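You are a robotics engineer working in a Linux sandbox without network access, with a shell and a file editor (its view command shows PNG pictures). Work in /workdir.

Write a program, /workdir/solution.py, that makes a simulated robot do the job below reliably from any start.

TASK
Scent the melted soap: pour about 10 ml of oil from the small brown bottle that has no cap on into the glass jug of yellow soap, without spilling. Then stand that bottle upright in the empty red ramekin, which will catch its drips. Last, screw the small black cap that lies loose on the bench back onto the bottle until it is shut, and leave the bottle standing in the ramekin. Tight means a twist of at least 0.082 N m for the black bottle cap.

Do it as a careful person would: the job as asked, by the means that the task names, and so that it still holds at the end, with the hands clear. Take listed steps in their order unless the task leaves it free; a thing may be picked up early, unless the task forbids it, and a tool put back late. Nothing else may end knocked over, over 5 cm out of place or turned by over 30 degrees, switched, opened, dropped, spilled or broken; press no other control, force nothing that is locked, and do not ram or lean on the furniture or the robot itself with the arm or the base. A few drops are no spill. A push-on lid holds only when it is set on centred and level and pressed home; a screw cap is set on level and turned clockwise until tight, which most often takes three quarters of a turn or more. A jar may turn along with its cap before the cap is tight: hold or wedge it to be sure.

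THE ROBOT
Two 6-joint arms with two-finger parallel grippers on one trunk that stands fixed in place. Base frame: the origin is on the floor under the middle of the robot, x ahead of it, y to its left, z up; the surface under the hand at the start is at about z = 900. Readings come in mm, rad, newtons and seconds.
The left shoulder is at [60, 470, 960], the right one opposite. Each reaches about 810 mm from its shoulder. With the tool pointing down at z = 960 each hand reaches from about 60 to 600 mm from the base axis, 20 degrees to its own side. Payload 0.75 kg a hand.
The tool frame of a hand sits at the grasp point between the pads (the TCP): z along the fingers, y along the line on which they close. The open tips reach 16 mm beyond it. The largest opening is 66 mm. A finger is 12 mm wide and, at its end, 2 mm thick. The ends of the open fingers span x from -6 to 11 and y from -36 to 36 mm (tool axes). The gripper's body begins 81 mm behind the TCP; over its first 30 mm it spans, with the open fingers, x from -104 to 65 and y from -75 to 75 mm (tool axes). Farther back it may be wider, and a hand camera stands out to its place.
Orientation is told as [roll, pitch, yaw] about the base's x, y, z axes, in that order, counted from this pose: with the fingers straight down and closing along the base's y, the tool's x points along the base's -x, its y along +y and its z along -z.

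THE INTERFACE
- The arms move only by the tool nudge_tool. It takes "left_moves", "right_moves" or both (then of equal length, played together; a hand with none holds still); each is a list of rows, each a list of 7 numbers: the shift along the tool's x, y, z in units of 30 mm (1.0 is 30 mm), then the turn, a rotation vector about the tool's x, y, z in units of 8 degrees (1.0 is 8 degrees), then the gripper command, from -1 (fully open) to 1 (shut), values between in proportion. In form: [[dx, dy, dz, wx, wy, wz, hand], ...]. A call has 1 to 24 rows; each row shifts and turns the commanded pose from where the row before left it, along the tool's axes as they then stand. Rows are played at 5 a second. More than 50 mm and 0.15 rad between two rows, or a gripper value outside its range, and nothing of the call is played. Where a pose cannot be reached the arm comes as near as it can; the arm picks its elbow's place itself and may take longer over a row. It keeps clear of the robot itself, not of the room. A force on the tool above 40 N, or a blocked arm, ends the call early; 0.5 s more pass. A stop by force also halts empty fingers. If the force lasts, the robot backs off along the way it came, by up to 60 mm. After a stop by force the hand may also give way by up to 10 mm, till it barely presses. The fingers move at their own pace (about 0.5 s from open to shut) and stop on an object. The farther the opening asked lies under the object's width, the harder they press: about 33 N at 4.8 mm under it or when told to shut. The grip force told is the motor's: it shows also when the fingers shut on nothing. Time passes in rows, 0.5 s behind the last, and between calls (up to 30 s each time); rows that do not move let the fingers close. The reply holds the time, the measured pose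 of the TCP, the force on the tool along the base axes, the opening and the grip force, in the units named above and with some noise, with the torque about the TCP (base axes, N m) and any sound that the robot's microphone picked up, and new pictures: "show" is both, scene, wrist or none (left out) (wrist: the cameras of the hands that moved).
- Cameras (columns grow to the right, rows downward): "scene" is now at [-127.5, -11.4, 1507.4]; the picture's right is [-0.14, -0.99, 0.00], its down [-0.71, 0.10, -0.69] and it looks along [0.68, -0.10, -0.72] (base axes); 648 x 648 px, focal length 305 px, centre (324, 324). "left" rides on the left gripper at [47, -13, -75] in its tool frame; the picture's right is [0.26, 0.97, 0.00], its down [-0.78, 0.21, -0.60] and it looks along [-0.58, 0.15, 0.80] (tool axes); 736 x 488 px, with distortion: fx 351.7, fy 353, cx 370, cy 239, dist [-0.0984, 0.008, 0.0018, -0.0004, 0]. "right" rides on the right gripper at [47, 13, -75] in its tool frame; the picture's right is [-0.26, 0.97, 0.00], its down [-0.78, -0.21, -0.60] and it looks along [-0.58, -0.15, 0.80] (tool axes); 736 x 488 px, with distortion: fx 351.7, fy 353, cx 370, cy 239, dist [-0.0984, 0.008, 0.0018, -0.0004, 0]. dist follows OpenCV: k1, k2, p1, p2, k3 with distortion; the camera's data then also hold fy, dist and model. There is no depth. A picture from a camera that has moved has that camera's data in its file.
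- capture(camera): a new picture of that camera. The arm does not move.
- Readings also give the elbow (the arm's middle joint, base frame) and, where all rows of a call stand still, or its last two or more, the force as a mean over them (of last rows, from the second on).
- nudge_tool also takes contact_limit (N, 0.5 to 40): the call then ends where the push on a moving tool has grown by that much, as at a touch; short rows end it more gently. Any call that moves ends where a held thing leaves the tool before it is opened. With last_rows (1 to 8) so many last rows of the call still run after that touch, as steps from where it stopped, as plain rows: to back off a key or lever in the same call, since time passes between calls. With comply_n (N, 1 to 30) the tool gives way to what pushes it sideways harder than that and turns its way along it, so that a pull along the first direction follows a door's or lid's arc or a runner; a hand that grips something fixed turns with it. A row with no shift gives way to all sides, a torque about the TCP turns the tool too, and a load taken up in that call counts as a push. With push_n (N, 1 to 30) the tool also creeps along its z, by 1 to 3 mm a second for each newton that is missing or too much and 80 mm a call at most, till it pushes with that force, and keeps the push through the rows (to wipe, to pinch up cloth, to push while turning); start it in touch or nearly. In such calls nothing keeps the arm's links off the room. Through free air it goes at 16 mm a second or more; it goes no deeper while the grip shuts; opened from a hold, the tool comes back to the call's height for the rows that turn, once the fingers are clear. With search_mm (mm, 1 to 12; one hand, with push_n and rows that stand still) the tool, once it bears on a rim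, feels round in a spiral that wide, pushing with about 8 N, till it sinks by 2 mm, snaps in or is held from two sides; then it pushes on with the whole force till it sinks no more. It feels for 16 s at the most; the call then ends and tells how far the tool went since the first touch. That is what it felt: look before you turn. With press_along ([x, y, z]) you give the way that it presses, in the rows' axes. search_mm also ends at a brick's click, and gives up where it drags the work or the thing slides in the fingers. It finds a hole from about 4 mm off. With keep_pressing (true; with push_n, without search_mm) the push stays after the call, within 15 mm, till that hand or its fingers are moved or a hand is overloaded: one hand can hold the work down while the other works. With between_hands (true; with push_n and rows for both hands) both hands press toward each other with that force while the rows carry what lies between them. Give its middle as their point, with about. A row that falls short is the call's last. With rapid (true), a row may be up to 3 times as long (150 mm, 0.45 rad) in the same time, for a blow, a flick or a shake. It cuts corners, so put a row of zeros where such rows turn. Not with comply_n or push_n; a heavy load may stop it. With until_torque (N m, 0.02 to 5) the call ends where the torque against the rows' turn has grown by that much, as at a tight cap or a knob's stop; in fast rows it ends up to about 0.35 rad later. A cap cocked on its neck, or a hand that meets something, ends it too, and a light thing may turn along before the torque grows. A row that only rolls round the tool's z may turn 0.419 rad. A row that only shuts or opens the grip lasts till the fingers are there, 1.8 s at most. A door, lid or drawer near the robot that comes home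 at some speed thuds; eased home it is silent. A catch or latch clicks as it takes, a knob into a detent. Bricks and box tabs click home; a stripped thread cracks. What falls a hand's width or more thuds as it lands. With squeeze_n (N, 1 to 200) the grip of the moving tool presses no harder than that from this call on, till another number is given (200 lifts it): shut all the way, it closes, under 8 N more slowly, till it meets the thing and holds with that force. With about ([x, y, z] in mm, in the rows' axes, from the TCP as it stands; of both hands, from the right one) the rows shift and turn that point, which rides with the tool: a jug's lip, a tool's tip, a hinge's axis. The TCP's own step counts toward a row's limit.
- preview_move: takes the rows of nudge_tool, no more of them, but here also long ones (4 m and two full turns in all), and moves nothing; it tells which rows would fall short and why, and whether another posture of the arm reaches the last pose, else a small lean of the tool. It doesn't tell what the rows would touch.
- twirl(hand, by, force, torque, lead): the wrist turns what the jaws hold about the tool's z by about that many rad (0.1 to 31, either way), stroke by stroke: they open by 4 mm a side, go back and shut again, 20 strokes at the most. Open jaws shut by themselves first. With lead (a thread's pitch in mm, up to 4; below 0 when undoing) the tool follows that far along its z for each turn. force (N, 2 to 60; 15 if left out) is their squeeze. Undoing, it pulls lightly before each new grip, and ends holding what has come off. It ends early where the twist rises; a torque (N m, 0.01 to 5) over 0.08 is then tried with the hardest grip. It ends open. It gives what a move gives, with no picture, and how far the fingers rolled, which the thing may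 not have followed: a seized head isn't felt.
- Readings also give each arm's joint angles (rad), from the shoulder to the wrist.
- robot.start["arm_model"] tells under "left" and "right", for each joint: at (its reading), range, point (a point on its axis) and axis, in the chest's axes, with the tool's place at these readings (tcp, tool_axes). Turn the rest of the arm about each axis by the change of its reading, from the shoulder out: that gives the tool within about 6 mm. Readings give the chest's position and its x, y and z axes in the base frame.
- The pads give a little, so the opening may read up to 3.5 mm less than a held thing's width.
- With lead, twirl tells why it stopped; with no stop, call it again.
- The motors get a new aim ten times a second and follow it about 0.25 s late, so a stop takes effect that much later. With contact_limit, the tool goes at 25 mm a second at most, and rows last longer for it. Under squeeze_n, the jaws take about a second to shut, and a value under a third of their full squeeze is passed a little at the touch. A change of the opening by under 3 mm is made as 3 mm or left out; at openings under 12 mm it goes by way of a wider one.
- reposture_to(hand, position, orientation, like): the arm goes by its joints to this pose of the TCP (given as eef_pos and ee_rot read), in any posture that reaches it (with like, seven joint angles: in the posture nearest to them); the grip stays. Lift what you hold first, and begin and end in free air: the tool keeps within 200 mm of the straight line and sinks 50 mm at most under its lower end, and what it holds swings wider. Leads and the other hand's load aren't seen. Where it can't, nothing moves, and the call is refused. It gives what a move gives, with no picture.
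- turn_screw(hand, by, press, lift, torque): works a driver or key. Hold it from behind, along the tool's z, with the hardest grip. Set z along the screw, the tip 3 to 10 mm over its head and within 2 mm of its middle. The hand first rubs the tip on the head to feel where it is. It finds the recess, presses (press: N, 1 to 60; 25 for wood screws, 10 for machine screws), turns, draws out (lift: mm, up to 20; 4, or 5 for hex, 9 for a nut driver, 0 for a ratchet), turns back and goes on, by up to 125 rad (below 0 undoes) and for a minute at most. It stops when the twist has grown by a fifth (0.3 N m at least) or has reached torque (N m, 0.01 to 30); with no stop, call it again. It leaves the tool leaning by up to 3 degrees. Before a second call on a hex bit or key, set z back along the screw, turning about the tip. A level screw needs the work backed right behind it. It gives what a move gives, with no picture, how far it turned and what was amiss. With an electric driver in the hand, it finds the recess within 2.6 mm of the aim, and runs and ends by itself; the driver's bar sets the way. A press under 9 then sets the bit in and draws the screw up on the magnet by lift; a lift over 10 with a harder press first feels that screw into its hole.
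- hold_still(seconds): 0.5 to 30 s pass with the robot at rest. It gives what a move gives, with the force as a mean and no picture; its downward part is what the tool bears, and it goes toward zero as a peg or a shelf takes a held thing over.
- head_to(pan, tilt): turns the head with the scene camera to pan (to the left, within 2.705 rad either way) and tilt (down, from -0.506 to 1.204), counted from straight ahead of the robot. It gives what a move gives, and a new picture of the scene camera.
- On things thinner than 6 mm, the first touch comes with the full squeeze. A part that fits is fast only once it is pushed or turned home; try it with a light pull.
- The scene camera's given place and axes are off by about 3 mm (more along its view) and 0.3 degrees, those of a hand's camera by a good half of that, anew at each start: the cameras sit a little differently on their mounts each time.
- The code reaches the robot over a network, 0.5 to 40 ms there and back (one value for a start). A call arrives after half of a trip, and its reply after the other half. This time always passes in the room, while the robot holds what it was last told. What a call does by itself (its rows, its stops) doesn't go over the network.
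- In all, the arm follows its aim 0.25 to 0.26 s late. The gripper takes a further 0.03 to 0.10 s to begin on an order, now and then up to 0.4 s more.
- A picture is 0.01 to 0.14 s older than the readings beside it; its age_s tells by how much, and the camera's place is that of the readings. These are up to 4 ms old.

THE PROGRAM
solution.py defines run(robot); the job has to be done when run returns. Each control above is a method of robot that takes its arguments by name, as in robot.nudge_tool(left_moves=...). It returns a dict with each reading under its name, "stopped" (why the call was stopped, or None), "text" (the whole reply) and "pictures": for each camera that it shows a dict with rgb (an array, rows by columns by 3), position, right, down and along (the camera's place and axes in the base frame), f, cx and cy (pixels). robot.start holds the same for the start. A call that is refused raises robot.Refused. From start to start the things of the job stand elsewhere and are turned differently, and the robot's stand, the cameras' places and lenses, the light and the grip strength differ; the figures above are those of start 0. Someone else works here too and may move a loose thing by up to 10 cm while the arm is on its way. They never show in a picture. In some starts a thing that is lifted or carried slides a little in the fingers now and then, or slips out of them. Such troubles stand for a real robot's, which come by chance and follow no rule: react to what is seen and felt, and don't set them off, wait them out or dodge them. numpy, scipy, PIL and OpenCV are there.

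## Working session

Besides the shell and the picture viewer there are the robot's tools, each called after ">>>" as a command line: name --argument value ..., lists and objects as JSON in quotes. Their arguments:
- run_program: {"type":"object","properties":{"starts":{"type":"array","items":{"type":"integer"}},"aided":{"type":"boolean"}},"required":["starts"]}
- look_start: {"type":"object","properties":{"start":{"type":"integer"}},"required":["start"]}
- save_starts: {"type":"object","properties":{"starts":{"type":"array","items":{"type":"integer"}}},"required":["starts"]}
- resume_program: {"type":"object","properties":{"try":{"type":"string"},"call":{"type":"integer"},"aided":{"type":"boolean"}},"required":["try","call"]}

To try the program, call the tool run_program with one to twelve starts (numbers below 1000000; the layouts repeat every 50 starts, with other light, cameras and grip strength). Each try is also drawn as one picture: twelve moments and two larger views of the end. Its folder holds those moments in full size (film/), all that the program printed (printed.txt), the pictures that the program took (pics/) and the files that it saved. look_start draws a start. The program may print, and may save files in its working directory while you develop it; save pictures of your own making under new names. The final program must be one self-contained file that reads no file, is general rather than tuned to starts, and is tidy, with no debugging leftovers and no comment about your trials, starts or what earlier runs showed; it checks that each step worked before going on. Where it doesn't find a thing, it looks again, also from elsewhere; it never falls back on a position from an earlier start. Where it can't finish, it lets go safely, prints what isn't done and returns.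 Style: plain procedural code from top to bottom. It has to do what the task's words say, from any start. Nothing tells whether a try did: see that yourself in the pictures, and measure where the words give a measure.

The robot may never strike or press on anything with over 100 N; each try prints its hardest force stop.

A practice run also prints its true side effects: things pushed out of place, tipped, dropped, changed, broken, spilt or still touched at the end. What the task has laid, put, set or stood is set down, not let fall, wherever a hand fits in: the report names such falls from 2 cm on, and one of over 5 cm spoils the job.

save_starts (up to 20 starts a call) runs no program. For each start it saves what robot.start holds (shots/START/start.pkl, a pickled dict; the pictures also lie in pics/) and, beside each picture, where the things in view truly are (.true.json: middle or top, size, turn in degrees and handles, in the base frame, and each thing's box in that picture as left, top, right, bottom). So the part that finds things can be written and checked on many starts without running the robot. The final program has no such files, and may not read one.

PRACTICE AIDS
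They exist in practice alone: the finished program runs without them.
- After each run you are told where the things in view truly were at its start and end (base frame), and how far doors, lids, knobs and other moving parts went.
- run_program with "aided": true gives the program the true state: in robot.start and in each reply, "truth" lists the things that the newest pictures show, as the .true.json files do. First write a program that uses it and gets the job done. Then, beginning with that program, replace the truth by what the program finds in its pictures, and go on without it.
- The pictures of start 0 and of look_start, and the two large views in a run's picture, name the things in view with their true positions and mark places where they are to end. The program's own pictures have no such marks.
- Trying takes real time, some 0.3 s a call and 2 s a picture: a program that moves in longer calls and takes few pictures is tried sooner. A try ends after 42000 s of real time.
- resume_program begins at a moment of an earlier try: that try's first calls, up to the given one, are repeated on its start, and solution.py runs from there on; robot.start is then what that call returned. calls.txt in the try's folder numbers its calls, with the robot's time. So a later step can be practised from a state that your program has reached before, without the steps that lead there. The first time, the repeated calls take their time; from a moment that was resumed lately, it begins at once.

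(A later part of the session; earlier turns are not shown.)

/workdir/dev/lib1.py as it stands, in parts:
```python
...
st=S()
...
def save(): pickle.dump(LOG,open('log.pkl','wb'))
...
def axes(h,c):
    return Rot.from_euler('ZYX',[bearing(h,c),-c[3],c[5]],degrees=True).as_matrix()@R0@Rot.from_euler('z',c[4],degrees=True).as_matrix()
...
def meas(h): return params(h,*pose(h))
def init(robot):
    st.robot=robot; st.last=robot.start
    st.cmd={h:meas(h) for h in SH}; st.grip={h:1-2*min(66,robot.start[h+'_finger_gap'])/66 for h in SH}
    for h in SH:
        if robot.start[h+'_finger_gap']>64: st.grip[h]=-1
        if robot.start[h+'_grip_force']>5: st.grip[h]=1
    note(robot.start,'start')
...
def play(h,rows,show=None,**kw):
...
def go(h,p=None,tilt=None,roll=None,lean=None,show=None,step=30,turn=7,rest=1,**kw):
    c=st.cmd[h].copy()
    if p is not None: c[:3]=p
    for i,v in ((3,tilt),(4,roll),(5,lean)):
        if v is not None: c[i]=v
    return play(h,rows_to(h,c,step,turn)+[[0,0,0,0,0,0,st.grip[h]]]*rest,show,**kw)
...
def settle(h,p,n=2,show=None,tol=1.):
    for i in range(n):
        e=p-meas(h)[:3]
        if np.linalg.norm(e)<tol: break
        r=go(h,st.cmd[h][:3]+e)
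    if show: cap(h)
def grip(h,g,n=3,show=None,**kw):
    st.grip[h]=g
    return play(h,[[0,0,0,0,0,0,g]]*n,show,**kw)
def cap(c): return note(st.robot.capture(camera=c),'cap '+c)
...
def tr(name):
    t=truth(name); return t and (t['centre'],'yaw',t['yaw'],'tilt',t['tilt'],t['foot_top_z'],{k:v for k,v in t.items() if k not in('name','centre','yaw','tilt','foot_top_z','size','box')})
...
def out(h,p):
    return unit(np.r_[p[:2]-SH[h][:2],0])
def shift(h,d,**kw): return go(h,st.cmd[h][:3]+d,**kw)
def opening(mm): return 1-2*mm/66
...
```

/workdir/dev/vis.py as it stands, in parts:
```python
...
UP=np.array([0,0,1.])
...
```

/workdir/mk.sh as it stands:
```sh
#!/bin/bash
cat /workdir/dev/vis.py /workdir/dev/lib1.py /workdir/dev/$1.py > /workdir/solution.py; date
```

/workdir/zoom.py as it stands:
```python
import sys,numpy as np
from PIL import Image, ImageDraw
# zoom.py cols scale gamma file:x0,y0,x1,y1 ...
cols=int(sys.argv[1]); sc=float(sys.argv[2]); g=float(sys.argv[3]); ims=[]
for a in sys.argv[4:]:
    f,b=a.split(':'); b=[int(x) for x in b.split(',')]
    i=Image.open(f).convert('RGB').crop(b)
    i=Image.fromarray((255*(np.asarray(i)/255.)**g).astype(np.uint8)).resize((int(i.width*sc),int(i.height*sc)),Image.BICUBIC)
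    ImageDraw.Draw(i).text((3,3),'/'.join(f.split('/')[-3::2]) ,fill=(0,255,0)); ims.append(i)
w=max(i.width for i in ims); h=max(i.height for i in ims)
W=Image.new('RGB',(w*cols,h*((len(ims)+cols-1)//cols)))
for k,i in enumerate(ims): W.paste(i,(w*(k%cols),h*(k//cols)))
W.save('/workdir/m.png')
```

```bash
cd /workdir && cat runs/011_start11/printed.txt | sed 's/err=[^]]*] //' | cut -c1-200
```

```text
#1 t=75.3 r m=[ 429.  -141.4  986.1   -0.2  150.3   -0. ] F=[2.4, 3.8, 5.2] T=[-0.31, 0.19, -0.01] gap=31.8 gf=0.1 q5=[0.0, 1.541, 2.621]
  B ([431.0, -146.0, 947.0], 'yaw', -105.0, 'tilt', 0) C ([431.0, -146.0, 984.0], 'yaw', 164.0, 'tilt', 0, [976.0, 992.0]) rel 91.0 R ([431.0, -143.0, 923.0], 'yaw', 162.0)
#3 t=76.5 r m=[ 428.2 -142.3  986.3   -0.6  150.2   -0. ] F=[-13.7, -12.2, -6.0] T=[0.11, -0.32, -0.05] gap=31.8 gf=0.1 q5=[0.0, 1.548, 2.621]
#4 t=80.0 r m=[ 429.4 -141.5  987.4   -0.2 -149.3   -0.1] F=[-0.2, 1.5, 3.9] T=[-0.3, 0.21, -0.03] gap=31.8 gf=0.0 q5=[-0.002, 1.546, -2.606]
#5 t=81.3 r m=[ 429.4 -141.4  987.4   -0.2 -149.6   -0.1] F=[-1.9, -2.0, 1.9] T=[0.01, 0.1, 0.02] gap=21.1 gf=23.3 q5=[-0.002, 1.546, -2.611]
  B ([431.0, -145.0, 948.0], 'yaw', -104.0, 'tilt', 1) C ([431.0, -144.0, 984.0], 'yaw', 164.0, 'tilt', 1, [976.0, 993.0]) rel 92.0 R ([431.0, -143.0, 923.0], 'yaw', 162.0)
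#7 t=82.9 r m=[ 429.9 -142.3  986.7    0.4  -90.6   -0.2] F=[-8.4, -8.2, 3.4] T=[0.06, -0.26, 0.03] gap=21.1 gf=23.0 q5=[-0.003, 1.527, -1.578]
  B ([431.0, -146.0, 948.0], 'yaw', -109.0, 'tilt', 0) C ([431.0, -145.0, 983.0], 'yaw', 105.0, 'tilt', 1, [975.0, 992.0]) rel 146.0 R ([431.0, -143.0, 923.0], 'yaw', 162.0)
#9 t=84.4 r m=[ 430.  -141.9  985.8    0.7  -30.3   -0.2] F=[3.0, 1.4, 13.9] T=[-0.3, 0.17, 0.07] gap=21.1 gf=22.4 q5=[-0.003, 1.518, -0.529]
  B ([432.0, -145.0, 948.0], 'yaw', -109.0, 'tilt', 1) C ([432.0, -145.0, 983.0], 'yaw', 45.0, 'tilt', 1, [975.0, 991.0]) rel 206.0 R ([431.0, -143.0, 923.0], 'yaw', 162.0)
#11 t=86.0 r m=[ 427.2 -138.2  985.5    0.9   29.6    0.3] F=[5.9, 7.7, 16.9] T=[-0.18, 0.43, 0.1] gap=21.1 gf=22.9 q5=[0.005, 1.513, 0.513]
  B ([429.0, -141.0, 947.0], 'yaw', -142.0, 'tilt', 0) C ([429.0, -141.0, 983.0], 'yaw', -15.0, 'tilt', 0, [975.0, 991.0]) rel 233.0 R ([431.0, -143.0, 923.0], 'yaw', 162.0)
#13 t=87.6 r m=[ 428.6 -139.4  985.     0.9   89.4    0. ] F=[3.2, 3.3, 12.3] T=[-0.19, 0.11, 0.09] gap=21.1 gf=22.7 q5=[0.002, 1.511, 1.56]
  B ([430.0, -142.0, 947.0], 'yaw', 178.0, 'tilt', 0) C ([430.0, -142.0, 982.0], 'yaw', -75.0, 'tilt', 0, [974.0, 991.0]) rel 253.0 R ([431.0, -143.0, 923.0], 'yaw', 162.0)
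#15 t=89.1 r m=[ 429.3 -140.9  984.3    1.1  149.3   -0.1] F=[-2.4, -2.1, 14.7] T=[-0.09, 0.23, 0.17] gap=21.3 gf=23.1 q5=[0.0, 1.503, 2.606]
  B ([431.0, -144.0, 948.0], 'yaw', 130.0, 'tilt', 0) C ([431.0, -144.0, 982.0], 'yaw', -134.0, 'tilt', 0, [974.0, 990.0]) rel 264.0 R ([431.0, -143.0, 923.0], 'yaw', 162.0)
#17 t=90.5 r m=[ 429.  -140.8  975.3    0.2  149.9   -0. ] F=[2.1, 2.2, 6.9] T=[-0.29, 0.22, 0.07] gap=32.4 gf=0.5 q5=[0.0, 1.499, 2.615]
  B ([431.0, -144.0, 947.0], 'yaw', 130.0, 'tilt', 0) C ([431.0, -144.0, 982.0], 'yaw', -134.0, 'tilt', 0, [974.0, 990.0]) rel 264.0 R ([431.0, -143.0, 923.0], 'yaw', 162.0)
#19 t=94.1 r m=[ 429.2 -141.6  970.5   -0.4 -149.    -0.1] F=[-0.9, -1.8, 3.1] T=[0.05, 0.09, -0.03] gap=32.2 gf=1.0 q5=[-0.002, 1.496, -2.602]
#20 t=95.2 r m=[ 429.2 -141.6  970.5   -0.3 -149.7   -0. ] F=[-2.8, -2.5, 1.3] T=[0.14, -0.01, -0.06] gap=31.3 gf=22.0 q5=[-0.002, 1.496, -2.611]
  B ([430.0, -145.0, 948.0], 'yaw', 38.0, 'tilt', 1) C ([429.0, -145.0, 983.0], 'yaw', 134.0, 'tilt', 1, [974.0, 991.0]) rel 264.0 R ([431.0, -143.0, 923.0], 'yaw', 162.0)
#22 t=96.7 r m=[ 428.9 -137.2  965.4    1.   -90.4    0.1] F=[10.7, 11.0, 19.0] T=[-0.26, 0.23, 0.11] gap=30.9 gf=21.0 q5=[0.002, 1.452, -1.578]
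  B ([429.0, -138.0, 947.0], 'yaw', -13.0, 'tilt', 0) C ([429.0, -138.0, 982.0], 'yaw', 83.0, 'tilt', 0, [974.0, 990.0]) rel 264.0 R ([431.0, -143.0, 923.0], 'yaw', 162.0)
#24 t=98.3 r m=[ 430.1 -140.2  959.8    0.9  -30.6   -0.1] F=[1.7, 1.4, 14.2] T=[0.17, 0.02, 0.13] gap=30.9 gf=20.5 q5=[-0.002, 1.435, -0.534]
  B ([432.0, -141.0, 948.0], 'yaw', -72.0, 'tilt', 0) C ([432.0, -141.0, 982.0], 'yaw', 24.0, 'tilt', 0, [974.0, 990.0]) rel 264.0 R ([431.0, -143.0, 923.0], 'yaw', 162.0)
#26 t=99.8 r m=[ 428.8 -139.   953.8    0.8   29.5    0.2] F=[7.7, 7.0, 20.1] T=[-0.15, 0.48, 0.1] gap=31.0 gf=20.9 q5=[0.003, 1.419, 0.513]
  B ([431.0, -142.0, 948.0], 'yaw', -131.0, 'tilt', 0) C ([431.0, -142.0, 982.0], 'yaw', -35.0, 'tilt', 0, [974.0, 990.0]) rel 264.0 R ([431.0, -143.0, 923.0], 'yaw', 162.0)
#28 t=101.4 r m=[ 429.2 -137.8  951.2    1.3   89.3    0.2] F=[7.4, 6.6, 19.3] T=[-0.15, 0.37, 0.13] gap=30.8 gf=21.4 q5=[0.003, 1.4, 1.557]
  B ([431.0, -141.0, 947.0], 'yaw', 169.0, 'tilt', 0) C ([431.0, -141.0, 982.0], 'yaw', -95.0, 'tilt', 0, [974.0, 990.0]) rel 264.0 R ([431.0, -143.0, 923.0], 'yaw', 162.0)
#30 t=103.0 r m=[ 430.4 -139.9  945.2    1.2  149.3   -0.1] F=[8.6, 7.9, 22.1] T=[-0.29, 0.44, 0.14] gap=31.0 gf=20.7 q5=[0.0, 1.382, 2.606]
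  B ([432.0, -144.0, 947.0], 'yaw', 108.0, 'tilt', 0) C ([432.0, -144.0, 982.0], 'yaw', -156.0, 'tilt', 0, [974.0, 990.0]) rel 264.0 R ([431.0, -143.0, 923.0], 'yaw', 162.0)
#32 t=105.5 r m=[ 430.5 -140.   945.4    1.2  149.5   -0.1] F=[6.3, 5.1, 1.1] T=[-0.02, 0.15, -0.03] gap=31.9 gf=0.5 q5=[-0.002, 1.382, 2.611]
  B ([432.0, -144.0, 947.0], 'yaw', 108.0, 'tilt', 0) C ([432.0, -144.0, 982.0], 'yaw', -156.0, 'tilt', 0, [974.0, 990.0]) rel 264.0 R ([431.0, -143.0, 923.0], 'yaw', 162.0)
#34 t=109.0 r m=[ 428.9 -141.7  932.7   -0.2 -149.3   -0. ] F=[-0.3, -0.5, 4.1] T=[-0.17, 0.08, 0.0] gap=33.1 gf=2.2 q5=[-0.002, 1.375, -2.606]
#35 t=110.4 r m=[ 429.2 -141.6  932.6   -0.1 -149.7   -0.1] F=[7.7, 6.9, 10.2] T=[-0.18, 0.38, 0.06] gap=32.4 gf=21.7 q5=[-0.002, 1.375, -2.615]
  B ([431.0, -144.0, 948.0], 'yaw', 26.0, 'tilt', 1) C ([431.0, -144.0, 983.0], 'yaw', 122.0, 'tilt', 1, [974.0, 991.0]) rel 264.0 R ([431.0, -143.0, 923.0], 'yaw', 162.0)
#37 t=111.9 r m=[ 431.  -137.8  926.1    2.   -90.7   -0.1] F=[6.7, 5.6, 22.4] T=[-0.34, 0.3, 0.19] gap=32.4 gf=21.6 q5=[-0.002, 1.311, -1.583]
  B ([432.0, -139.0, 947.0], 'yaw', -26.0, 'tilt', 0) C ([432.0, -139.0, 982.0], 'yaw', 70.0, 'tilt', 0, [974.0, 990.0]) rel 264.0 R ([431.0, -142.0, 923.0], 'yaw', 161.0)
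#39 t=113.5 r m=[ 437.1 -142.6  925.1    2.8  -32.7   -0.9] F=[5.3, 1.0, 24.8] T=[-0.9, 0.14, 0.41] gap=31.8 gf=20.8 q5=[-0.016, 1.292, -0.56]
  B ([438.0, -145.0, 948.0], 'yaw', -82.0, 'tilt', 2) C ([437.0, -145.0, 983.0], 'yaw', 14.0, 'tilt', 2, [974.0, 991.0]) rel 264.0 R ([438.0, -140.0, 923.0], 'yaw', 139.0)
#41 t=115.0 r m=[ 438.5 -142.3  925.1    3.3   27.8   -0.8] F=[-2.2, -7.3, 24.1] T=[-0.05, 0.07, 0.44] gap=31.8 gf=20.4 q5=[-0.014, 1.281, 0.494]
  B ([440.0, -145.0, 948.0], 'yaw', -142.0, 'tilt', 2) C ([439.0, -145.0, 983.0], 'yaw', -47.0, 'tilt', 2, [974.0, 992.0]) rel 265.0 R ([443.0, -143.0, 923.0], 'yaw', 93.0)
#43 t=116.6 r m=[ 444.7 -148.9  925.2    3.6   87.    -1.6] F=[13.9, 1.3, 31.9] T=[-0.87, 0.98, 0.42] gap=31.9 gf=20.3 q5=[-0.03, 1.274, 1.538]
  B ([446.0, -153.0, 948.0], 'yaw', 158.0, 'tilt', 3) C ([444.0, -153.0, 983.0], 'yaw', -107.0, 'tilt', 3, [974.0, 992.0]) rel 265.0 R ([443.0, -147.0, 923.0], 'yaw', 68.0)
#45 t=118.1 r m=[ 442.6 -147.4  925.4    3.4  147.5   -1.1] F=[8.6, -1.8, 31.4] T=[-0.45, 0.4, 0.42] gap=31.8 gf=21.1 q5=[-0.021, 1.276, 2.588]
  B ([442.0, -151.0, 948.0], 'yaw', 98.0, 'tilt', 4) C ([439.0, -151.0, 983.0], 'yaw', -166.0, 'tilt', 4, [974.0, 992.0]) rel 264.0 R ([442.0, -143.0, 923.0], 'yaw', 28.0)
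```

```bash
cd /workdir && cat > dev/e8.py <<'EOF'
def run(robot):
    try: run1(robot)
    finally: save()
def both(n=6):
    h='right'
    T=[st.last['right_wrist_torque'][2]]
    cap('left'); b=tr('oil bottle'); c=tr('black bottle cap'); m=meas(h)
    print('  B',b[:5:2],'C',c[:6:2],'rel',(b[2]-c[2])%360,'slip',round((c[2]+m[4])%360),'z',m[2].round(1),'Fz',st.last['right_force'][2],'T',T,'lag',(st.cmd[h][4]-m[4]).round(1))
def turn(h,deg,rate=12,**kw):
    n=int(np.ceil(abs(deg)/rate)); st.cmd[h][4]+=deg
    return play(h,[[0,0,0,0,0,deg/n/8,st.grip[h]]]*n,**kw)
def rep(h): pass
def run1(robot):
    init(robot); h='right'; st.grip[h]=1
    for k in range(2):
        st.grip[h]=opening(34); shift(h,UP*(8 if k==0 else 18),step=4,rest=2)
        turn(h,-150-st.cmd[h][4],rate=20)
        settle(h,np.r_[st.cmd[h][:2]*0+[429.5,-143],993.5],3); both()
        grip(h,1,squeeze_n=200); both()
        for push in [[10,10,10,15,15,15,15,15,15,15,20,20,20,20,20],[20,20,20,25,25,25,30,30,30]][k]:
            turn(h,20,rate=4,push_n=push); print(push,end=''); both()
EOF
./mk.sh e8
```

```text
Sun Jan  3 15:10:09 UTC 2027
```

>>> resume_program --try "010_start11" --call 71 --aided true

```text
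start 11: the program ran to its end; ended at 130 s after 64 calls; force stops 2, the hardest at 40 N; side effects: lemongrass oil tipped; lemongrass oil is still touched; ramekin is still touched; picture: runs/012_start11/film.png
truly, at the start (base frame, mm): lemongrass oil bottle middle [477.0, -271.0, 939.0], turned -158.0 degrees; glass measuring jug middle [730.0, -302.0, 954.0], turned 112.0 degrees; ramekin middle [431.0, -142.0, 923.0], turned 162.0 degrees; microwave time dial middle [656.0, 384.0, 1046.0], turned to 0.0 degrees (shut 0.0, open 330.0); microwave door middle [659.0, 615.0, 1041.0], turned to 0.0 degrees (shut 0.0, open 100.0); microwave stop button middle [663.0, 407.0, 946.0], slid to -0.0 (shut 0.0, open 2.0); microwave start button middle [667.0, 363.0, 946.0], slid to -0.0 (shut 0.0, open 2.0)
truly, at the end (base frame, mm): lemongrass oil bottle middle [426.0, -162.0, 941.0], turned 170.0 degrees; glass measuring jug middle [730.0, -302.0, 954.0], turned 112.0 degrees; ramekin middle [435.0, -145.0, 923.0], turned 111.0 degrees; black bottle cap middle [440.0, -188.0, 960.0], turned -138.0 degrees; kitchen scale tare button middle [595.0, 85.0, 919.0], slid to -0.0 (shut 0.0, open 2.0); teaspoon middle [731.0, -7.0, 907.0], turned 10.0 degrees; stirring spoon middle [758.0, -281.0, 965.0], turned 173.0 degrees; small dish middle [803.0, -112.0, 916.0], turned -85.0 degrees; kitchen scale middle [676.0, 148.0, 909.0], turned -85.0 degrees
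truly, parts that move: microwave time dial turns from 0 (shut) to 330 (open) degrees: 0 at the start, 0 to 0 on the way, 0 at the end; microwave door turns from 0 (shut) to 100 (open) degrees: 0 at the start, 0 to 0 on the way, 0 at the end; microwave stop button slides from 0 (shut) to 2 (open) mm: -0 at the start, -0 to -0 on the way, -0 at the end; microwave start button slides from 0 (shut) to 2 (open) mm: -0 at the start, -0 to -0 on the way, -0 at the end; kitchen scale tare button slides from 0 (shut) to 2 (open) mm: -0 at the start, -0 to -0 on the way, -0 at the end
0 slip 14 z 992.0 Fz 16.2 T [0.15] lag 0.0
20  B ([435.0, -143.0, 947.0], -131.0, 0) C ([435.0, -143.0, 982.0], -52.0, 0) rel 281.0 slip 18 z 988.2 Fz 23.6 T [0.18] lag 0.4
20  B ([436.0, -143.0, 947.0], -144.0, 0) C ([436.0, -143.0, 982.0], -64.0, 0) rel 280.0 slip 26 z 984.5 Fz 30.6 T [0.23] lag 0.3
20  B ([437.0, -146.0, 948.0], -164.0, 0) C ([437.0, -146.0, 982.0], -84.0, 0) rel 280.0 slip 26 z 984.3 Fz 23.7 T [0.18] lag 0.5
20  B ([437.0, -147.0, 948.0], -175.0, 0) C ([437.0, -147.0, 982.0], -95.0, 0) rel 280.0 slip 35 z 983.7 Fz 22.0 T [0.11] lag -0.0
20  B ([436.0, -148.0, 947.0], 174.0, 0) C ([436.0, -148.0, 982.0], -106.0, 0) rel 280.0 slip 44 z 983.1 Fz 26.9 T [0.19] lag 0.4
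  B ([455.0, -152.0, 947.0], -151.0, 41) C ([476.0, -145.0, 974.0], -74.0, 41) rel 283.0 slip 137 z 996.0 Fz -5.7 T [-0.02] lag -0.9
  B ([455.0, -152.0, 947.0], -151.0, 41) C ([476.0, -145.0, 974.0], -74.0, 41) rel 283.0 slip 137 z 996.1 Fz -6.5 T [-0.02] lag -0.9
20  B ([455.0, -157.0, 948.0], -131.0, 39) C ([476.0, -151.0, 975.0], -61.0, 39) rel 290.0 slip 169 z 969.3 Fz 5.3 T [0.06] lag -0.3
20  B ([456.0, -161.0, 948.0], -123.0, 38) C ([475.0, -150.0, 975.0], -51.0, 38) rel 288.0 slip 199 z 944.2 Fz 7.6 T [0.05] lag -0.4
20  B ([458.0, -163.0, 946.0], -129.0, 46) C ([479.0, -150.0, 970.0], -57.0, 46) rel 288.0 slip 213 z 924.2 Fz 22.9 T [0.17] lag 0.1
25  B ([455.0, -166.0, 943.0], -154.0, 54) C ([482.0, -160.0, 963.0], -78.0, 54) rel 284.0 slip 212 z 924.1 Fz 29.4 T [0.15] lag 0.3
25  B ([453.0, -168.0, 943.0], -148.0, 54) C ([481.0, -165.0, 963.0], -81.0, 54) rel 293.0 slip 227 z 924.5 Fz 31.9 T [0.61] lag 1.7
25  B ([444.0, -173.0, 943.0], -159.0, 55) C ([471.0, -180.0, 963.0], -97.0, 55) rel 298.0 slip 231 z 924.5 Fz 30.3 T [0.41] lag 1.9
   ! ['stopped in row 5 (right hand): the force on the tool passed its limit at 40 N (the readings are from after the stop); the commanded pose is now the measured one']
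30  B ([437.0, -174.0, 943.0], -170.0, 55) C ([462.0, -187.0, 963.0], -109.0, 55) rel 299.0 slip 233 z 925.3 Fz 4.1 T [-0.04] lag 0.0
30  B ([432.0, -169.0, 942.0], -176.0, 56) C ([453.0, -189.0, 961.0], -121.0, 56) rel 305.0 slip 239 z 925.7 Fz 25.9 T [0.43] lag 2.1
   ! ['stopped in row 5 (right hand): the force on the tool passed its limit at 40 N (the readings are from after the stop); the commanded pose is now the measured one']
30  B ([426.0, -162.0, 941.0], 170.0, 58) C ([440.0, -188.0, 960.0], -138.0, 58) rel 308.0 slip 240 z 926.3 Fz -1.2 T [-0.08] lag 0.0
```

```bash
cd /workdir && head -12 runs/012_start11/printed.txt | cut -c1-200
```

```text
  B ([431.0, -146.0, 947.0], -105.0, 0) C ([431.0, -146.0, 984.0], 164.0, 0) rel 91.0 slip 15 z 995.3 Fz 2.9 T [0.03] lag -0.6
  B ([431.0, -146.0, 948.0], -105.0, 0) C ([431.0, -146.0, 984.0], 164.0, 0) rel 91.0 slip 15 z 995.2 Fz 6.7 T [-0.06] lag -0.6
10  B ([432.0, -145.0, 948.0], -105.0, 1) C ([432.0, -145.0, 984.0], 143.0, 1) rel 112.0 slip 13 z 995.0 Fz 15.3 T [0.06] lag -0.3
10  B ([432.0, -145.0, 948.0], -105.0, 1) C ([432.0, -145.0, 984.0], 123.0, 1) rel 132.0 slip 13 z 994.9 Fz 11.7 T [0.05] lag -0.2
10  B ([432.0, -145.0, 948.0], -105.0, 0) C ([432.0, -145.0, 983.0], 103.0, 0) rel 152.0 slip 13 z 994.5 Fz 20.5 T [0.05] lag -0.3
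15  B ([432.0, -145.0, 948.0], -105.0, 0) C ([432.0, -145.0, 983.0], 83.0, 0) rel 172.0 slip 13 z 994.1 Fz 11.7 T [0.04] lag -0.1
15  B ([432.0, -145.0, 947.0], -106.0, 0) C ([432.0, -145.0, 983.0], 63.0, 0) rel 191.0 slip 13 z 993.8 Fz 12.4 T [0.07] lag -0.2
15  B ([432.0, -145.0, 948.0], -106.0, 0) C ([432.0, -145.0, 983.0], 43.0, 0) rel 211.0 slip 13 z 993.4 Fz 12.7 T [0.06] lag -0.3
15  B ([432.0, -145.0, 948.0], -106.0, 0) C ([432.0, -145.0, 983.0], 23.0, 0) rel 231.0 slip 13 z 993.1 Fz 21.4 T [0.05] lag -0.3
15  B ([432.0, -145.0, 948.0], -106.0, 0) C ([432.0, -145.0, 982.0], 3.0, 0) rel 251.0 slip 13 z 992.7 Fz 10.5 T [0.06] lag -0.1
15  B ([433.0, -144.0, 948.0], -111.0, 0) C ([433.0, -144.0, 982.0], -16.0, 0) rel 265.0 slip 14 z 992.3 Fz 14.5 T [0.11] lag -0.1
15  B ([433.0, -143.0, 947.0], -117.0, 0) C ([433.0, -143.0, 982.0], -36.0, 0) rel 279.0 slip 14 z 992.0 Fz 16.2 T [0.15] lag 0.0
```

```bash
cd /workdir && cat > dev/e9.py <<'EOF'
def run(robot):
    try: run1(robot)
    finally: save()
def row(h,c0,c1,g):
    Ra=axes(h,c0); return [float(x) for x in np.r_[Ra.T@(c1[:3]-c0[:3])/30,Rot.from_matrix(Ra.T@axes(h,c1)).as_rotvec(degrees=True)/8,g]]
def run1(robot):
    init(robot)
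    W=np.array([380,-70,0.])
    go('right',W+UP*1030,0,0,0,rest=2); grip('right',opening(22))
    o=out('left',W)
    go('left',W-o*150+UP*1030,70,0,0,rest=2); grip('left',opening(31))
    first=True
    for tilt,back in ((55,3),(65,8),(75,8)):
        s=''
        for roll in range(-165,166,15):
            L=np.r_[W-o*back+UP*953,tilt,0,0]; Rr=np.r_[W+UP*997,0,roll,0]
            r=robot.preview_move(left_moves=[row('left',st.cmd['left'],st.cmd['left'],st.grip['left']),row('left',st.cmd['left'],L,st.grip['left'])],right_moves=[row('right',st.cmd['right'],Rr,st.grip['right']),[0,0,0,0,0,0,st.grip['right']]])
            if roll in (-165,-90,0,90): print(tilt,roll,r['text'][:400])
EOF
./mk.sh e9
```

```text
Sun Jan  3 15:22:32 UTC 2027
```

>>> run_program --starts '[8]' --aided true

```text
start 8: the program ran to its end; ended at 11 s after 73 calls; force stops 0; side effects: none; picture: runs/013_start8/film.png
truly, at the start (base frame, mm): lemongrass oil bottle middle [419.0, -154.0, 939.0], turned -14.0 degrees; glass measuring jug middle [645.0, -72.0, 954.0], turned 107.0 degrees; ramekin middle [525.0, 222.0, 923.0], turned -57.0 degrees; black bottle cap middle [525.0, -184.0, 908.0], turned -90.0 degrees; microwave time dial middle [634.0, 618.0, 1046.0], turned to 0.0 degrees (shut 0.0, open 330.0); microwave start button middle [643.0, 596.0, 946.0], slid to -0.0 (shut 0.0, open 2.0); kitchen scale middle [632.0, 381.0, 909.0], turned -90.0 degrees; soap mould middle [580.0, -329.0, 914.0], turned -90.0 degrees; microwave stop button middle [643.0, 640.0, 946.0], slid to -0.0 (shut 0.0, open 2.0)
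truly, at the end (base frame, mm): lemongrass oil bottle middle [419.0, -154.0, 939.0], turned -14.0 degrees; glass measuring jug middle [645.0, -72.0, 954.0], turned 107.0 degrees; ramekin middle [525.0, 222.0, 923.0], turned -57.0 degrees; black bottle cap middle [525.0, -184.0, 908.0], turned -90.0 degrees; stirring spoon middle [675.0, -54.0, 965.0], turned 168.0 degrees; soap mould middle [580.0, -329.0, 914.0], turned -90.0 degrees; soap mould middle [680.0, -329.0, 914.0], turned -90.0 degrees; small dish middle [735.0, 110.0, 916.0], turned -90.0 degrees; teaspoon middle [673.0, 221.0, 907.0], turned 5.0 degrees; soap mould middle [581.0, -454.0, 914.0], turned -90.0 degrees
truly, parts that move: microwave time dial turns from 0 (shut) to 330 (open) degrees: 0 at the start, 0 to 0 on the way, 0 at the end; microwave start button slides from 0 (shut) to 2 (open) mm: -0 at the start, -0 to -0 on the way, -0 at the end; microwave stop button slides from 0 (shut) to 2 (open) mm: -0 at the start, -0 to -0 on the way, -0 at the end
#1 t=2.6 r m=[ 376.2  -73.6 1031.    -0.4    0.5   -0.2] err=[-3.8 -3.6  1.  -0.4  0.5 -0.2] F=[-16.7, -21.9, -10.5] T=[-0.31, 0.16, -0.05] gap=66.0 gf=0.1 q5=[-0.002, 1.751, 0.009]
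#2 t=4.3 r m=[ 376.5  -73.  1031.1   -0.3    0.3   -0.1] err=[-3.5 -3.   1.1 -0.3  0.3 -0.1] F=[-11.4, -16.1, -5.8] T=[-0.28, 0.17, -0.04] gap=21.5 gf=0.0 q5=[-0.002, 1.749, 0.005]
#3 t=9.4 l m=[ 302.5   57.8 1032.8   69.8    0.4    0.4] err=[-1.  -1.2  2.8 -0.2  0.4  0.4] F=[2.7, -0.6, 9.0] T=[0.45, 0.19, -0.1] gap=66.0 gf=0.1 q5=[0.054, -0.216, -0.059]
#4 t=10.7 l m=[ 302.5   57.7 1032.3   69.7    0.3    0.4] err=[-1.  -1.3  2.3 -0.3  0.3  0.4] F=[-1.2, 1.9, 5.3] T=[0.27, 0.22, 0.04] gap=31.0 gf=0.0 q5=[0.052, -0.216, -0.056]
55 -165 every row is in reach
55 -90 left hand would fall short: row 2 (row 2: the arm can't take that pose from this posture; short by 60.0 mm and 0.105 rad; another posture of the arm reaches the last pose)
55 0 every row is in reach
55 90 left hand would fall short: row 2 (row 2: the arm can't take that pose from this posture; short by 60.0 mm and 0.105 rad; another posture of the arm reaches the last pose)
65 -165 every row is in reach
65 -90 every row is in reach
65 0 every row is in reach
65 90 every row is in reach
75 -165 every row is in reach
75 -90 every row is in reach
75 0 every row is in reach
75 90 every row is in reach
```

```bash
cd /workdir && cat > dev/e9.py <<'EOF'
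def run(robot):
    try: run1(robot)
    finally: save()
def row(h,c0,c1,g):
    Ra=axes(h,c0); return [float(x) for x in np.r_[Ra.T@(c1[:3]-c0[:3])/30,Rot.from_matrix(Ra.T@axes(h,c1)).as_rotvec(degrees=True)/8,g]]
def run1(robot):
    init(robot)
    W=np.array([380,-70,0.])
    go('right',W+UP*1030,0,0,0,rest=2); grip('right',opening(22))
    o=out('left',W)
    go('left',W-o*150+UP*1030,70,0,0,rest=2); grip('left',opening(31))
    print(' '*14,' '.join(str(r) for r in range(-165,166,15)))
    for tilt,back,z in ((55,3,997),(60,5,997),(65,8,997),(65,-2,992),(65,-12,987),(70,8,997),(70,-2,992),(70,-12,987),(70,-22,982),(75,-12,987),(75,-22,982)):
        s=''
        for roll in range(-165,166,15):
            L=np.r_[W-o*back+UP*953,tilt,0,0]; Rr=np.r_[W+UP*z,0,roll,0]
            r=robot.preview_move(left_moves=[row('left',st.cmd['left'],st.cmd['left'],st.grip['left']),row('left',st.cmd['left'],L,st.grip['left'])],right_moves=[row('right',st.cmd['right'],Rr,st.grip['right']),[0,0,0,0,0,0,st.grip['right']]])
            s+='.' if 'every row' in r['text'] else 'X'
        print(tilt,back,z,'\t',s)
EOF
./mk.sh e9
```

```text
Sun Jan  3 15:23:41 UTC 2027
```

>>> run_program --starts '[8]' --aided true

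```text
start 8: the program ran to its end; ended at 11 s after 257 calls; force stops 0; side effects: none; picture: runs/014_start8/film.png
truly, at the start (base frame, mm): lemongrass oil bottle middle [419.0, -154.0, 939.0], turned -14.0 degrees; glass measuring jug middle [645.0, -72.0, 954.0], turned 107.0 degrees; ramekin middle [525.0, 222.0, 923.0], turned -57.0 degrees; black bottle cap middle [525.0, -184.0, 908.0], turned -90.0 degrees; microwave time dial middle [634.0, 618.0, 1046.0], turned to 0.0 degrees (shut 0.0, open 330.0); microwave start button middle [643.0, 596.0, 946.0], slid to -0.0 (shut 0.0, open 2.0); kitchen scale middle [632.0, 381.0, 909.0], turned -90.0 degrees; soap mould middle [580.0, -329.0, 914.0], turned -90.0 degrees; microwave stop button middle [643.0, 640.0, 946.0], slid to -0.0 (shut 0.0, open 2.0)
truly, at the end (base frame, mm): lemongrass oil bottle middle [419.0, -154.0, 939.0], turned -14.0 degrees; glass measuring jug middle [645.0, -72.0, 954.0], turned 107.0 degrees; ramekin middle [525.0, 222.0, 923.0], turned -57.0 degrees; black bottle cap middle [525.0, -184.0, 908.0], turned -90.0 degrees; stirring spoon middle [675.0, -54.0, 965.0], turned 168.0 degrees; soap mould middle [580.0, -329.0, 914.0], turned -90.0 degrees; soap mould middle [680.0, -329.0, 914.0], turned -90.0 degrees; small dish middle [735.0, 110.0, 916.0], turned -90.0 degrees; soap mould middle [581.0, -454.0, 914.0], turned -90.0 degrees; teaspoon middle [673.0, 221.0, 907.0], turned 5.0 degrees
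truly, parts that move: microwave time dial turns from 0 (shut) to 330 (open) degrees: 0 at the start, 0 to 0 on the way, 0 at the end; microwave start button slides from 0 (shut) to 2 (open) mm: -0 at the start, -0 to -0 on the way, -0 at the end; microwave stop button slides from 0 (shut) to 2 (open) mm: -0 at the start, -0 to -0 on the way, -0 at the end
#1 t=2.5 r m=[ 376.3  -73.3 1030.7   -0.3    0.5   -0.1] err=[-3.7 -3.3  0.7 -0.3  0.5 -0.1] F=[-16.7, -21.8, -10.4] T=[-0.31, 0.15, -0.06] gap=66.0 gf=0.1 q5=[-0.002, 1.747, 0.009]
#2 t=4.3 r m=[ 376.4  -73.  1031.2   -0.2    0.3   -0.1] err=[-3.6 -3.   1.2 -0.2  0.3 -0.1] F=[-16.5, -21.2, -10.6] T=[-0.19, 0.08, -0.04] gap=21.5 gf=0.0 q5=[-0.002, 1.747, 0.005]
#3 t=9.4 l m=[ 303.4   57.8 1032.9   69.9    0.4    0.5] err=[-0.1 -1.2  2.9 -0.1  0.4  0.5] F=[0.6, -1.2, 8.5] T=[0.42, 0.33, 0.01] gap=66.0 gf=0.0 q5=[0.063, -0.22, -0.066]
#4 t=10.7 l m=[ 301.6   56.6 1033.    70.     0.4    0.1] err=[-1.9 -2.4  3.  -0.   0.4  0.1] F=[-1.2, -0.3, 6.1] T=[0.29, 0.24, 0.06] gap=31.0 gf=0.0 q5=[0.01, -0.22, -0.017]
               -165 -150 -135 -120 -105 -90 -75 -60 -45 -30 -15 0 15 30 45 60 75 90 105 120 135 150 165
55 3 997 	 .....X...........X.....
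60 5 997 	 .......................
65 8 997 	 .......................
65 -2 992 	 .......................
65 -12 987 	 .......................
70 8 997 	 .......................
70 -2 992 	 .......................
70 -12 987 	 .......................
70 -22 982 	 .......................
75 -12 987 	 .......................
75 -22 982 	 .......................
```

```bash
cd /workdir && cat > dev/e9.py <<'EOF'
def run(robot):
    try: run1(robot)
    finally: save()
def rep(h): pass
def run1(robot):
    init(robot)
    W=np.array([380,-70,40.])
    go('right',W+UP*997,0,0,0,rest=2); grip('right',opening(22))
    go('right',roll=110,turn=20); settle('right',W+UP*997,3)
    o=out('left',W)
    go('left',W-o*150+UP*953,75,0,0,rest=2); grip('left',opening(31))
    for tilt,back in ((75,8),(68,8),(62,8)):
        go('right',roll=110,turn=20)
        go('left',W-o*back+UP*953,tilt,step=10); settle('left',W-o*back+UP*953,2); cap('scene'); cap('left')
        l0=meas('left'); r0=meas('right'); print(tilt,l0.round(1),r0.round(1))
        for roll in [140,110,80,50,20,-10,-30,-50,-70,-100]:
            r=go('right',roll=roll,turn=8,until_torque=.15)
            print(roll,(meas('left')-l0).round(1),meas('right').round(1),r['right_wrist_torque'][2])
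            if roll in (20,-70): cap('scene')
            if r['stopped'] or abs(meas('right')[4]-roll)>3: cap('scene'); break
EOF
./mk.sh e9
```

```text
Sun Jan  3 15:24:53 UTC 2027
```

>>> run_program --starts '[8]' --aided true

```text
start 8: the program ran to its end; ended at 58 s after 48 calls; force stops 0; side effects: none; picture: runs/015_start8/film.png
truly, at the start (base frame, mm): lemongrass oil bottle middle [419.0, -154.0, 939.0], turned -14.0 degrees; glass measuring jug middle [645.0, -72.0, 954.0], turned 107.0 degrees; ramekin middle [525.0, 222.0, 923.0], turned -57.0 degrees; black bottle cap middle [525.0, -184.0, 908.0], turned -90.0 degrees; microwave time dial middle [634.0, 618.0, 1046.0], turned to 0.0 degrees (shut 0.0, open 330.0); microwave start button middle [643.0, 596.0, 946.0], slid to -0.0 (shut 0.0, open 2.0); kitchen scale middle [632.0, 381.0, 909.0], turned -90.0 degrees; soap mould middle [580.0, -329.0, 914.0], turned -90.0 degrees; microwave stop button middle [643.0, 640.0, 946.0], slid to -0.0 (shut 0.0, open 2.0)
truly, at the end (base frame, mm): lemongrass oil bottle middle [419.0, -154.0, 939.0], turned -14.0 degrees; glass measuring jug middle [645.0, -72.0, 954.0], turned 107.0 degrees; ramekin middle [525.0, 222.0, 923.0], turned -57.0 degrees; black bottle cap middle [525.0, -184.0, 908.0], turned -90.0 degrees; stirring spoon middle [675.0, -54.0, 965.0], turned 168.0 degrees; soap mould middle [580.0, -329.0, 914.0], turned -90.0 degrees; soap mould middle [680.0, -329.0, 914.0], turned -90.0 degrees; small dish middle [735.0, 110.0, 916.0], turned -90.0 degrees; soap mould middle [581.0, -454.0, 914.0], turned -90.0 degrees; teaspoon middle [673.0, 221.0, 907.0], turned 5.0 degrees
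truly, parts that move: microwave time dial turns from 0 (shut) to 330 (open) degrees: 0 at the start, 0 to 0 on the way, 0 at the end; microwave start button slides from 0 (shut) to 2 (open) mm: -0 at the start, -0 to -0 on the way, -0 at the end; microwave stop button slides from 0 (shut) to 2 (open) mm: -0 at the start, -0 to -0 on the way, -0 at the end
75 [375.6 -64.  993.4  74.2   0.8   0.2] [ 380.8  -69.8 1037.3    0.   109.9    0.1]
140 [ 0.1  0.   0.   0.   0.  -0. ] [ 382.5  -68.1 1036.4    0.2  139.4   -0. ] 0.07
110 [ 0.1  0.   0.1  0.   0.  -0. ] [ 381.4  -69.4 1034.    -0.5  110.4   -0.1] -0.07
80 [ 0.1  0.   0.1  0.   0.  -0. ] [ 382.   -68.3 1034.    -0.2   80.5   -0.2] -0.06
50 [ 0.1  0.   0.1  0.   0.  -0. ] [ 381.9  -68.5 1033.7   -0.2   50.4   -0.2] -0.06
20 [ 0.1  0.   0.1  0.   0.  -0. ] [ 381.9  -68.  1034.5   -0.1   20.6   -0.1] -0.03
-10 [ 0.1  0.   0.1  0.   0.  -0. ] [ 381.9  -68.6 1034.5   -0.2   -9.5   -0.1] -0.03
-30 [ 0.1  0.   0.1  0.   0.  -0. ] [ 382.1  -68.2 1033.2   -0.1  -29.4   -0.1] -0.05
-50 [ 0.1  0.   0.1  0.   0.  -0. ] [ 381.6  -68.5 1034.6   -0.2  -49.7   -0.1] -0.02
-70 [ 0.1  0.   0.1  0.   0.  -0. ] [ 382.8  -68.3 1033.7   -0.1  -69.6   -0.3] -0.04
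-100 [ 0.5  0.1 -2.  -0.2  0.1 -0.1] [ 381.5  -68.7 1031.1   -0.5  -99.8    0. ] -0.07
68 [375.8 -65.5 994.5  65.2   0.6   0.1] [ 383.4  -69.4 1034.5   -0.2  110.1   -0.1]
140 [ 0.   0.  -0.2 -0.2  0.   0. ] [ 383.2  -68.7 1033.5   -0.2  139.8    0.1] 0.0
110 [ 0.3  0.3  0.7 -0.1  0.2  0. ] [ 382.8  -69.4 1037.3   -0.   110.3   -0.1] -0.08
80 [0.  0.  2.8 0.1 0.3 0.1] [ 383.1  -69.9 1037.2   -0.1   80.3   -0. ] -0.06
50 [0.  0.  2.8 0.1 0.2 0.1] [ 382.6  -69.2 1036.2   -0.2   50.4   -0.1] -0.07
   ! ['stopped in row 3 (right hand): the torque grew by the amount asked; the commanded pose is now the measured one']
20 [-7.2 -3.8  2.2 -0.   1.5  0. ] [ 385.9  -70.9 1036.     0.1   38.    -0.3] 0.02
62 [374.8 -64.8 983.9  58.1   2.6   0.2] [ 388.2  -72.2 1038.5    0.4  110.5   -0.3]
140 [ 3.6  1.2  1.   0.  -0.4  0.1] [ 386.4  -71.1 1036.9    0.2  140.1   -0.2] 0.04
110 [ 1.6  0.1  0.9  0.1  0.1 -0. ] [ 388.9  -71.6 1035.1    0.4  111.5   -0.4] -0.16
   ! ['stopped in row 3 (right hand): the torque grew by the amount asked; the commanded pose is now the measured one']
80 [-8.1 -5.3  0.6  0.   2.2  0.1] [ 391.   -72.8 1034.     0.5   95.5   -0.4] 0.07
```

```bash
cd /workdir && cat runs/015_start8/printed.txt | cut -c1-250; ls runs/015_start8
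```

```text
75 [375.6 -64.  993.4  74.2   0.8   0.2] [ 380.8  -69.8 1037.3    0.   109.9    0.1]
140 [ 0.1  0.   0.   0.   0.  -0. ] [ 382.5  -68.1 1036.4    0.2  139.4   -0. ] 0.07
110 [ 0.1  0.   0.1  0.   0.  -0. ] [ 381.4  -69.4 1034.    -0.5  110.4   -0.1] -0.07
80 [ 0.1  0.   0.1  0.   0.  -0. ] [ 382.   -68.3 1034.    -0.2   80.5   -0.2] -0.06
50 [ 0.1  0.   0.1  0.   0.  -0. ] [ 381.9  -68.5 1033.7   -0.2   50.4   -0.2] -0.06
20 [ 0.1  0.   0.1  0.   0.  -0. ] [ 381.9  -68.  1034.5   -0.1   20.6   -0.1] -0.03
-10 [ 0.1  0.   0.1  0.   0.  -0. ] [ 381.9  -68.6 1034.5   -0.2   -9.5   -0.1] -0.03
-30 [ 0.1  0.   0.1  0.   0.  -0. ] [ 382.1  -68.2 1033.2   -0.1  -29.4   -0.1] -0.05
-50 [ 0.1  0.   0.1  0.   0.  -0. ] [ 381.6  -68.5 1034.6   -0.2  -49.7   -0.1] -0.02
-70 [ 0.1  0.   0.1  0.   0.  -0. ] [ 382.8  -68.3 1033.7   -0.1  -69.6   -0.3] -0.04
-100 [ 0.5  0.1 -2.  -0.2  0.1 -0.1] [ 381.5  -68.7 1031.1   -0.5  -99.8    0. ] -0.07
68 [375.8 -65.5 994.5  65.2   0.6   0.1] [ 383.4  -69.4 1034.5   -0.2  110.1   -0.1]
140 [ 0.   0.  -0.2 -0.2  0.   0. ] [ 383.2  -68.7 1033.5   -0.2  139.8    0.1] 0.0
110 [ 0.3  0.3  0.7 -0.1  0.2  0. ] [ 382.8  -69.4 1037.3   -0.   110.3   -0.1] -0.08
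80 [0.  0.  2.8 0.1 0.3 0.1] [ 383.1  -69.9 1037.2   -0.1   80.3   -0. ] -0.06
50 [0.  0.  2.8 0.1 0.2 0.1] [ 382.6  -69.2 1036.2   -0.2   50.4   -0.1] -0.07
   ! ['stopped in row 3 (right hand): the torque grew by the amount asked; the commanded pose is now the measured one']
20 [-7.2 -3.8  2.2 -0.   1.5  0. ] [ 385.9  -70.9 1036.     0.1   38.    -0.3] 0.02
62 [374.8 -64.8 983.9  58.1   2.6   0.2] [ 388.2  -72.2 1038.5    0.4  110.5   -0.3]
140 [ 3.6  1.2  1.   0.  -0.4  0.1] [ 386.4  -71.1 1036.9    0.2  140.1   -0.2] 0.04
110 [ 1.6  0.1  0.9  0.1  0.1 -0. ] [ 388.9  -71.6 1035.1    0.4  111.5   -0.4] -0.16
   ! ['stopped in row 3 (right hand): the torque grew by the amount asked; the commanded pose is now the measured one']
80 [-8.1 -5.3  0.6  0.   2.2  0.1] [ 391.   -72.8 1034.     0.5   95.5   -0.4] 0.07
L012_scene.png
L013_left.png
L019_scene.png
L024_scene.png
L030_scene.png
L031_left.png
L037_scene.png
L038_scene.png
L043_scene.png
L044_left.png
L048_scene.png
calls.txt
film
film.png
log.pkl
pics
printed.txt
solution.py
```

```bash
cd /workdir && R=runs/015_start8; python zoom.py 3 2.2 0.6 $(for i in 012 019 024 030 037 048; do echo $R/L${i}_scene.png:190,130,470,410; done)
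```

```text
(no output)
```

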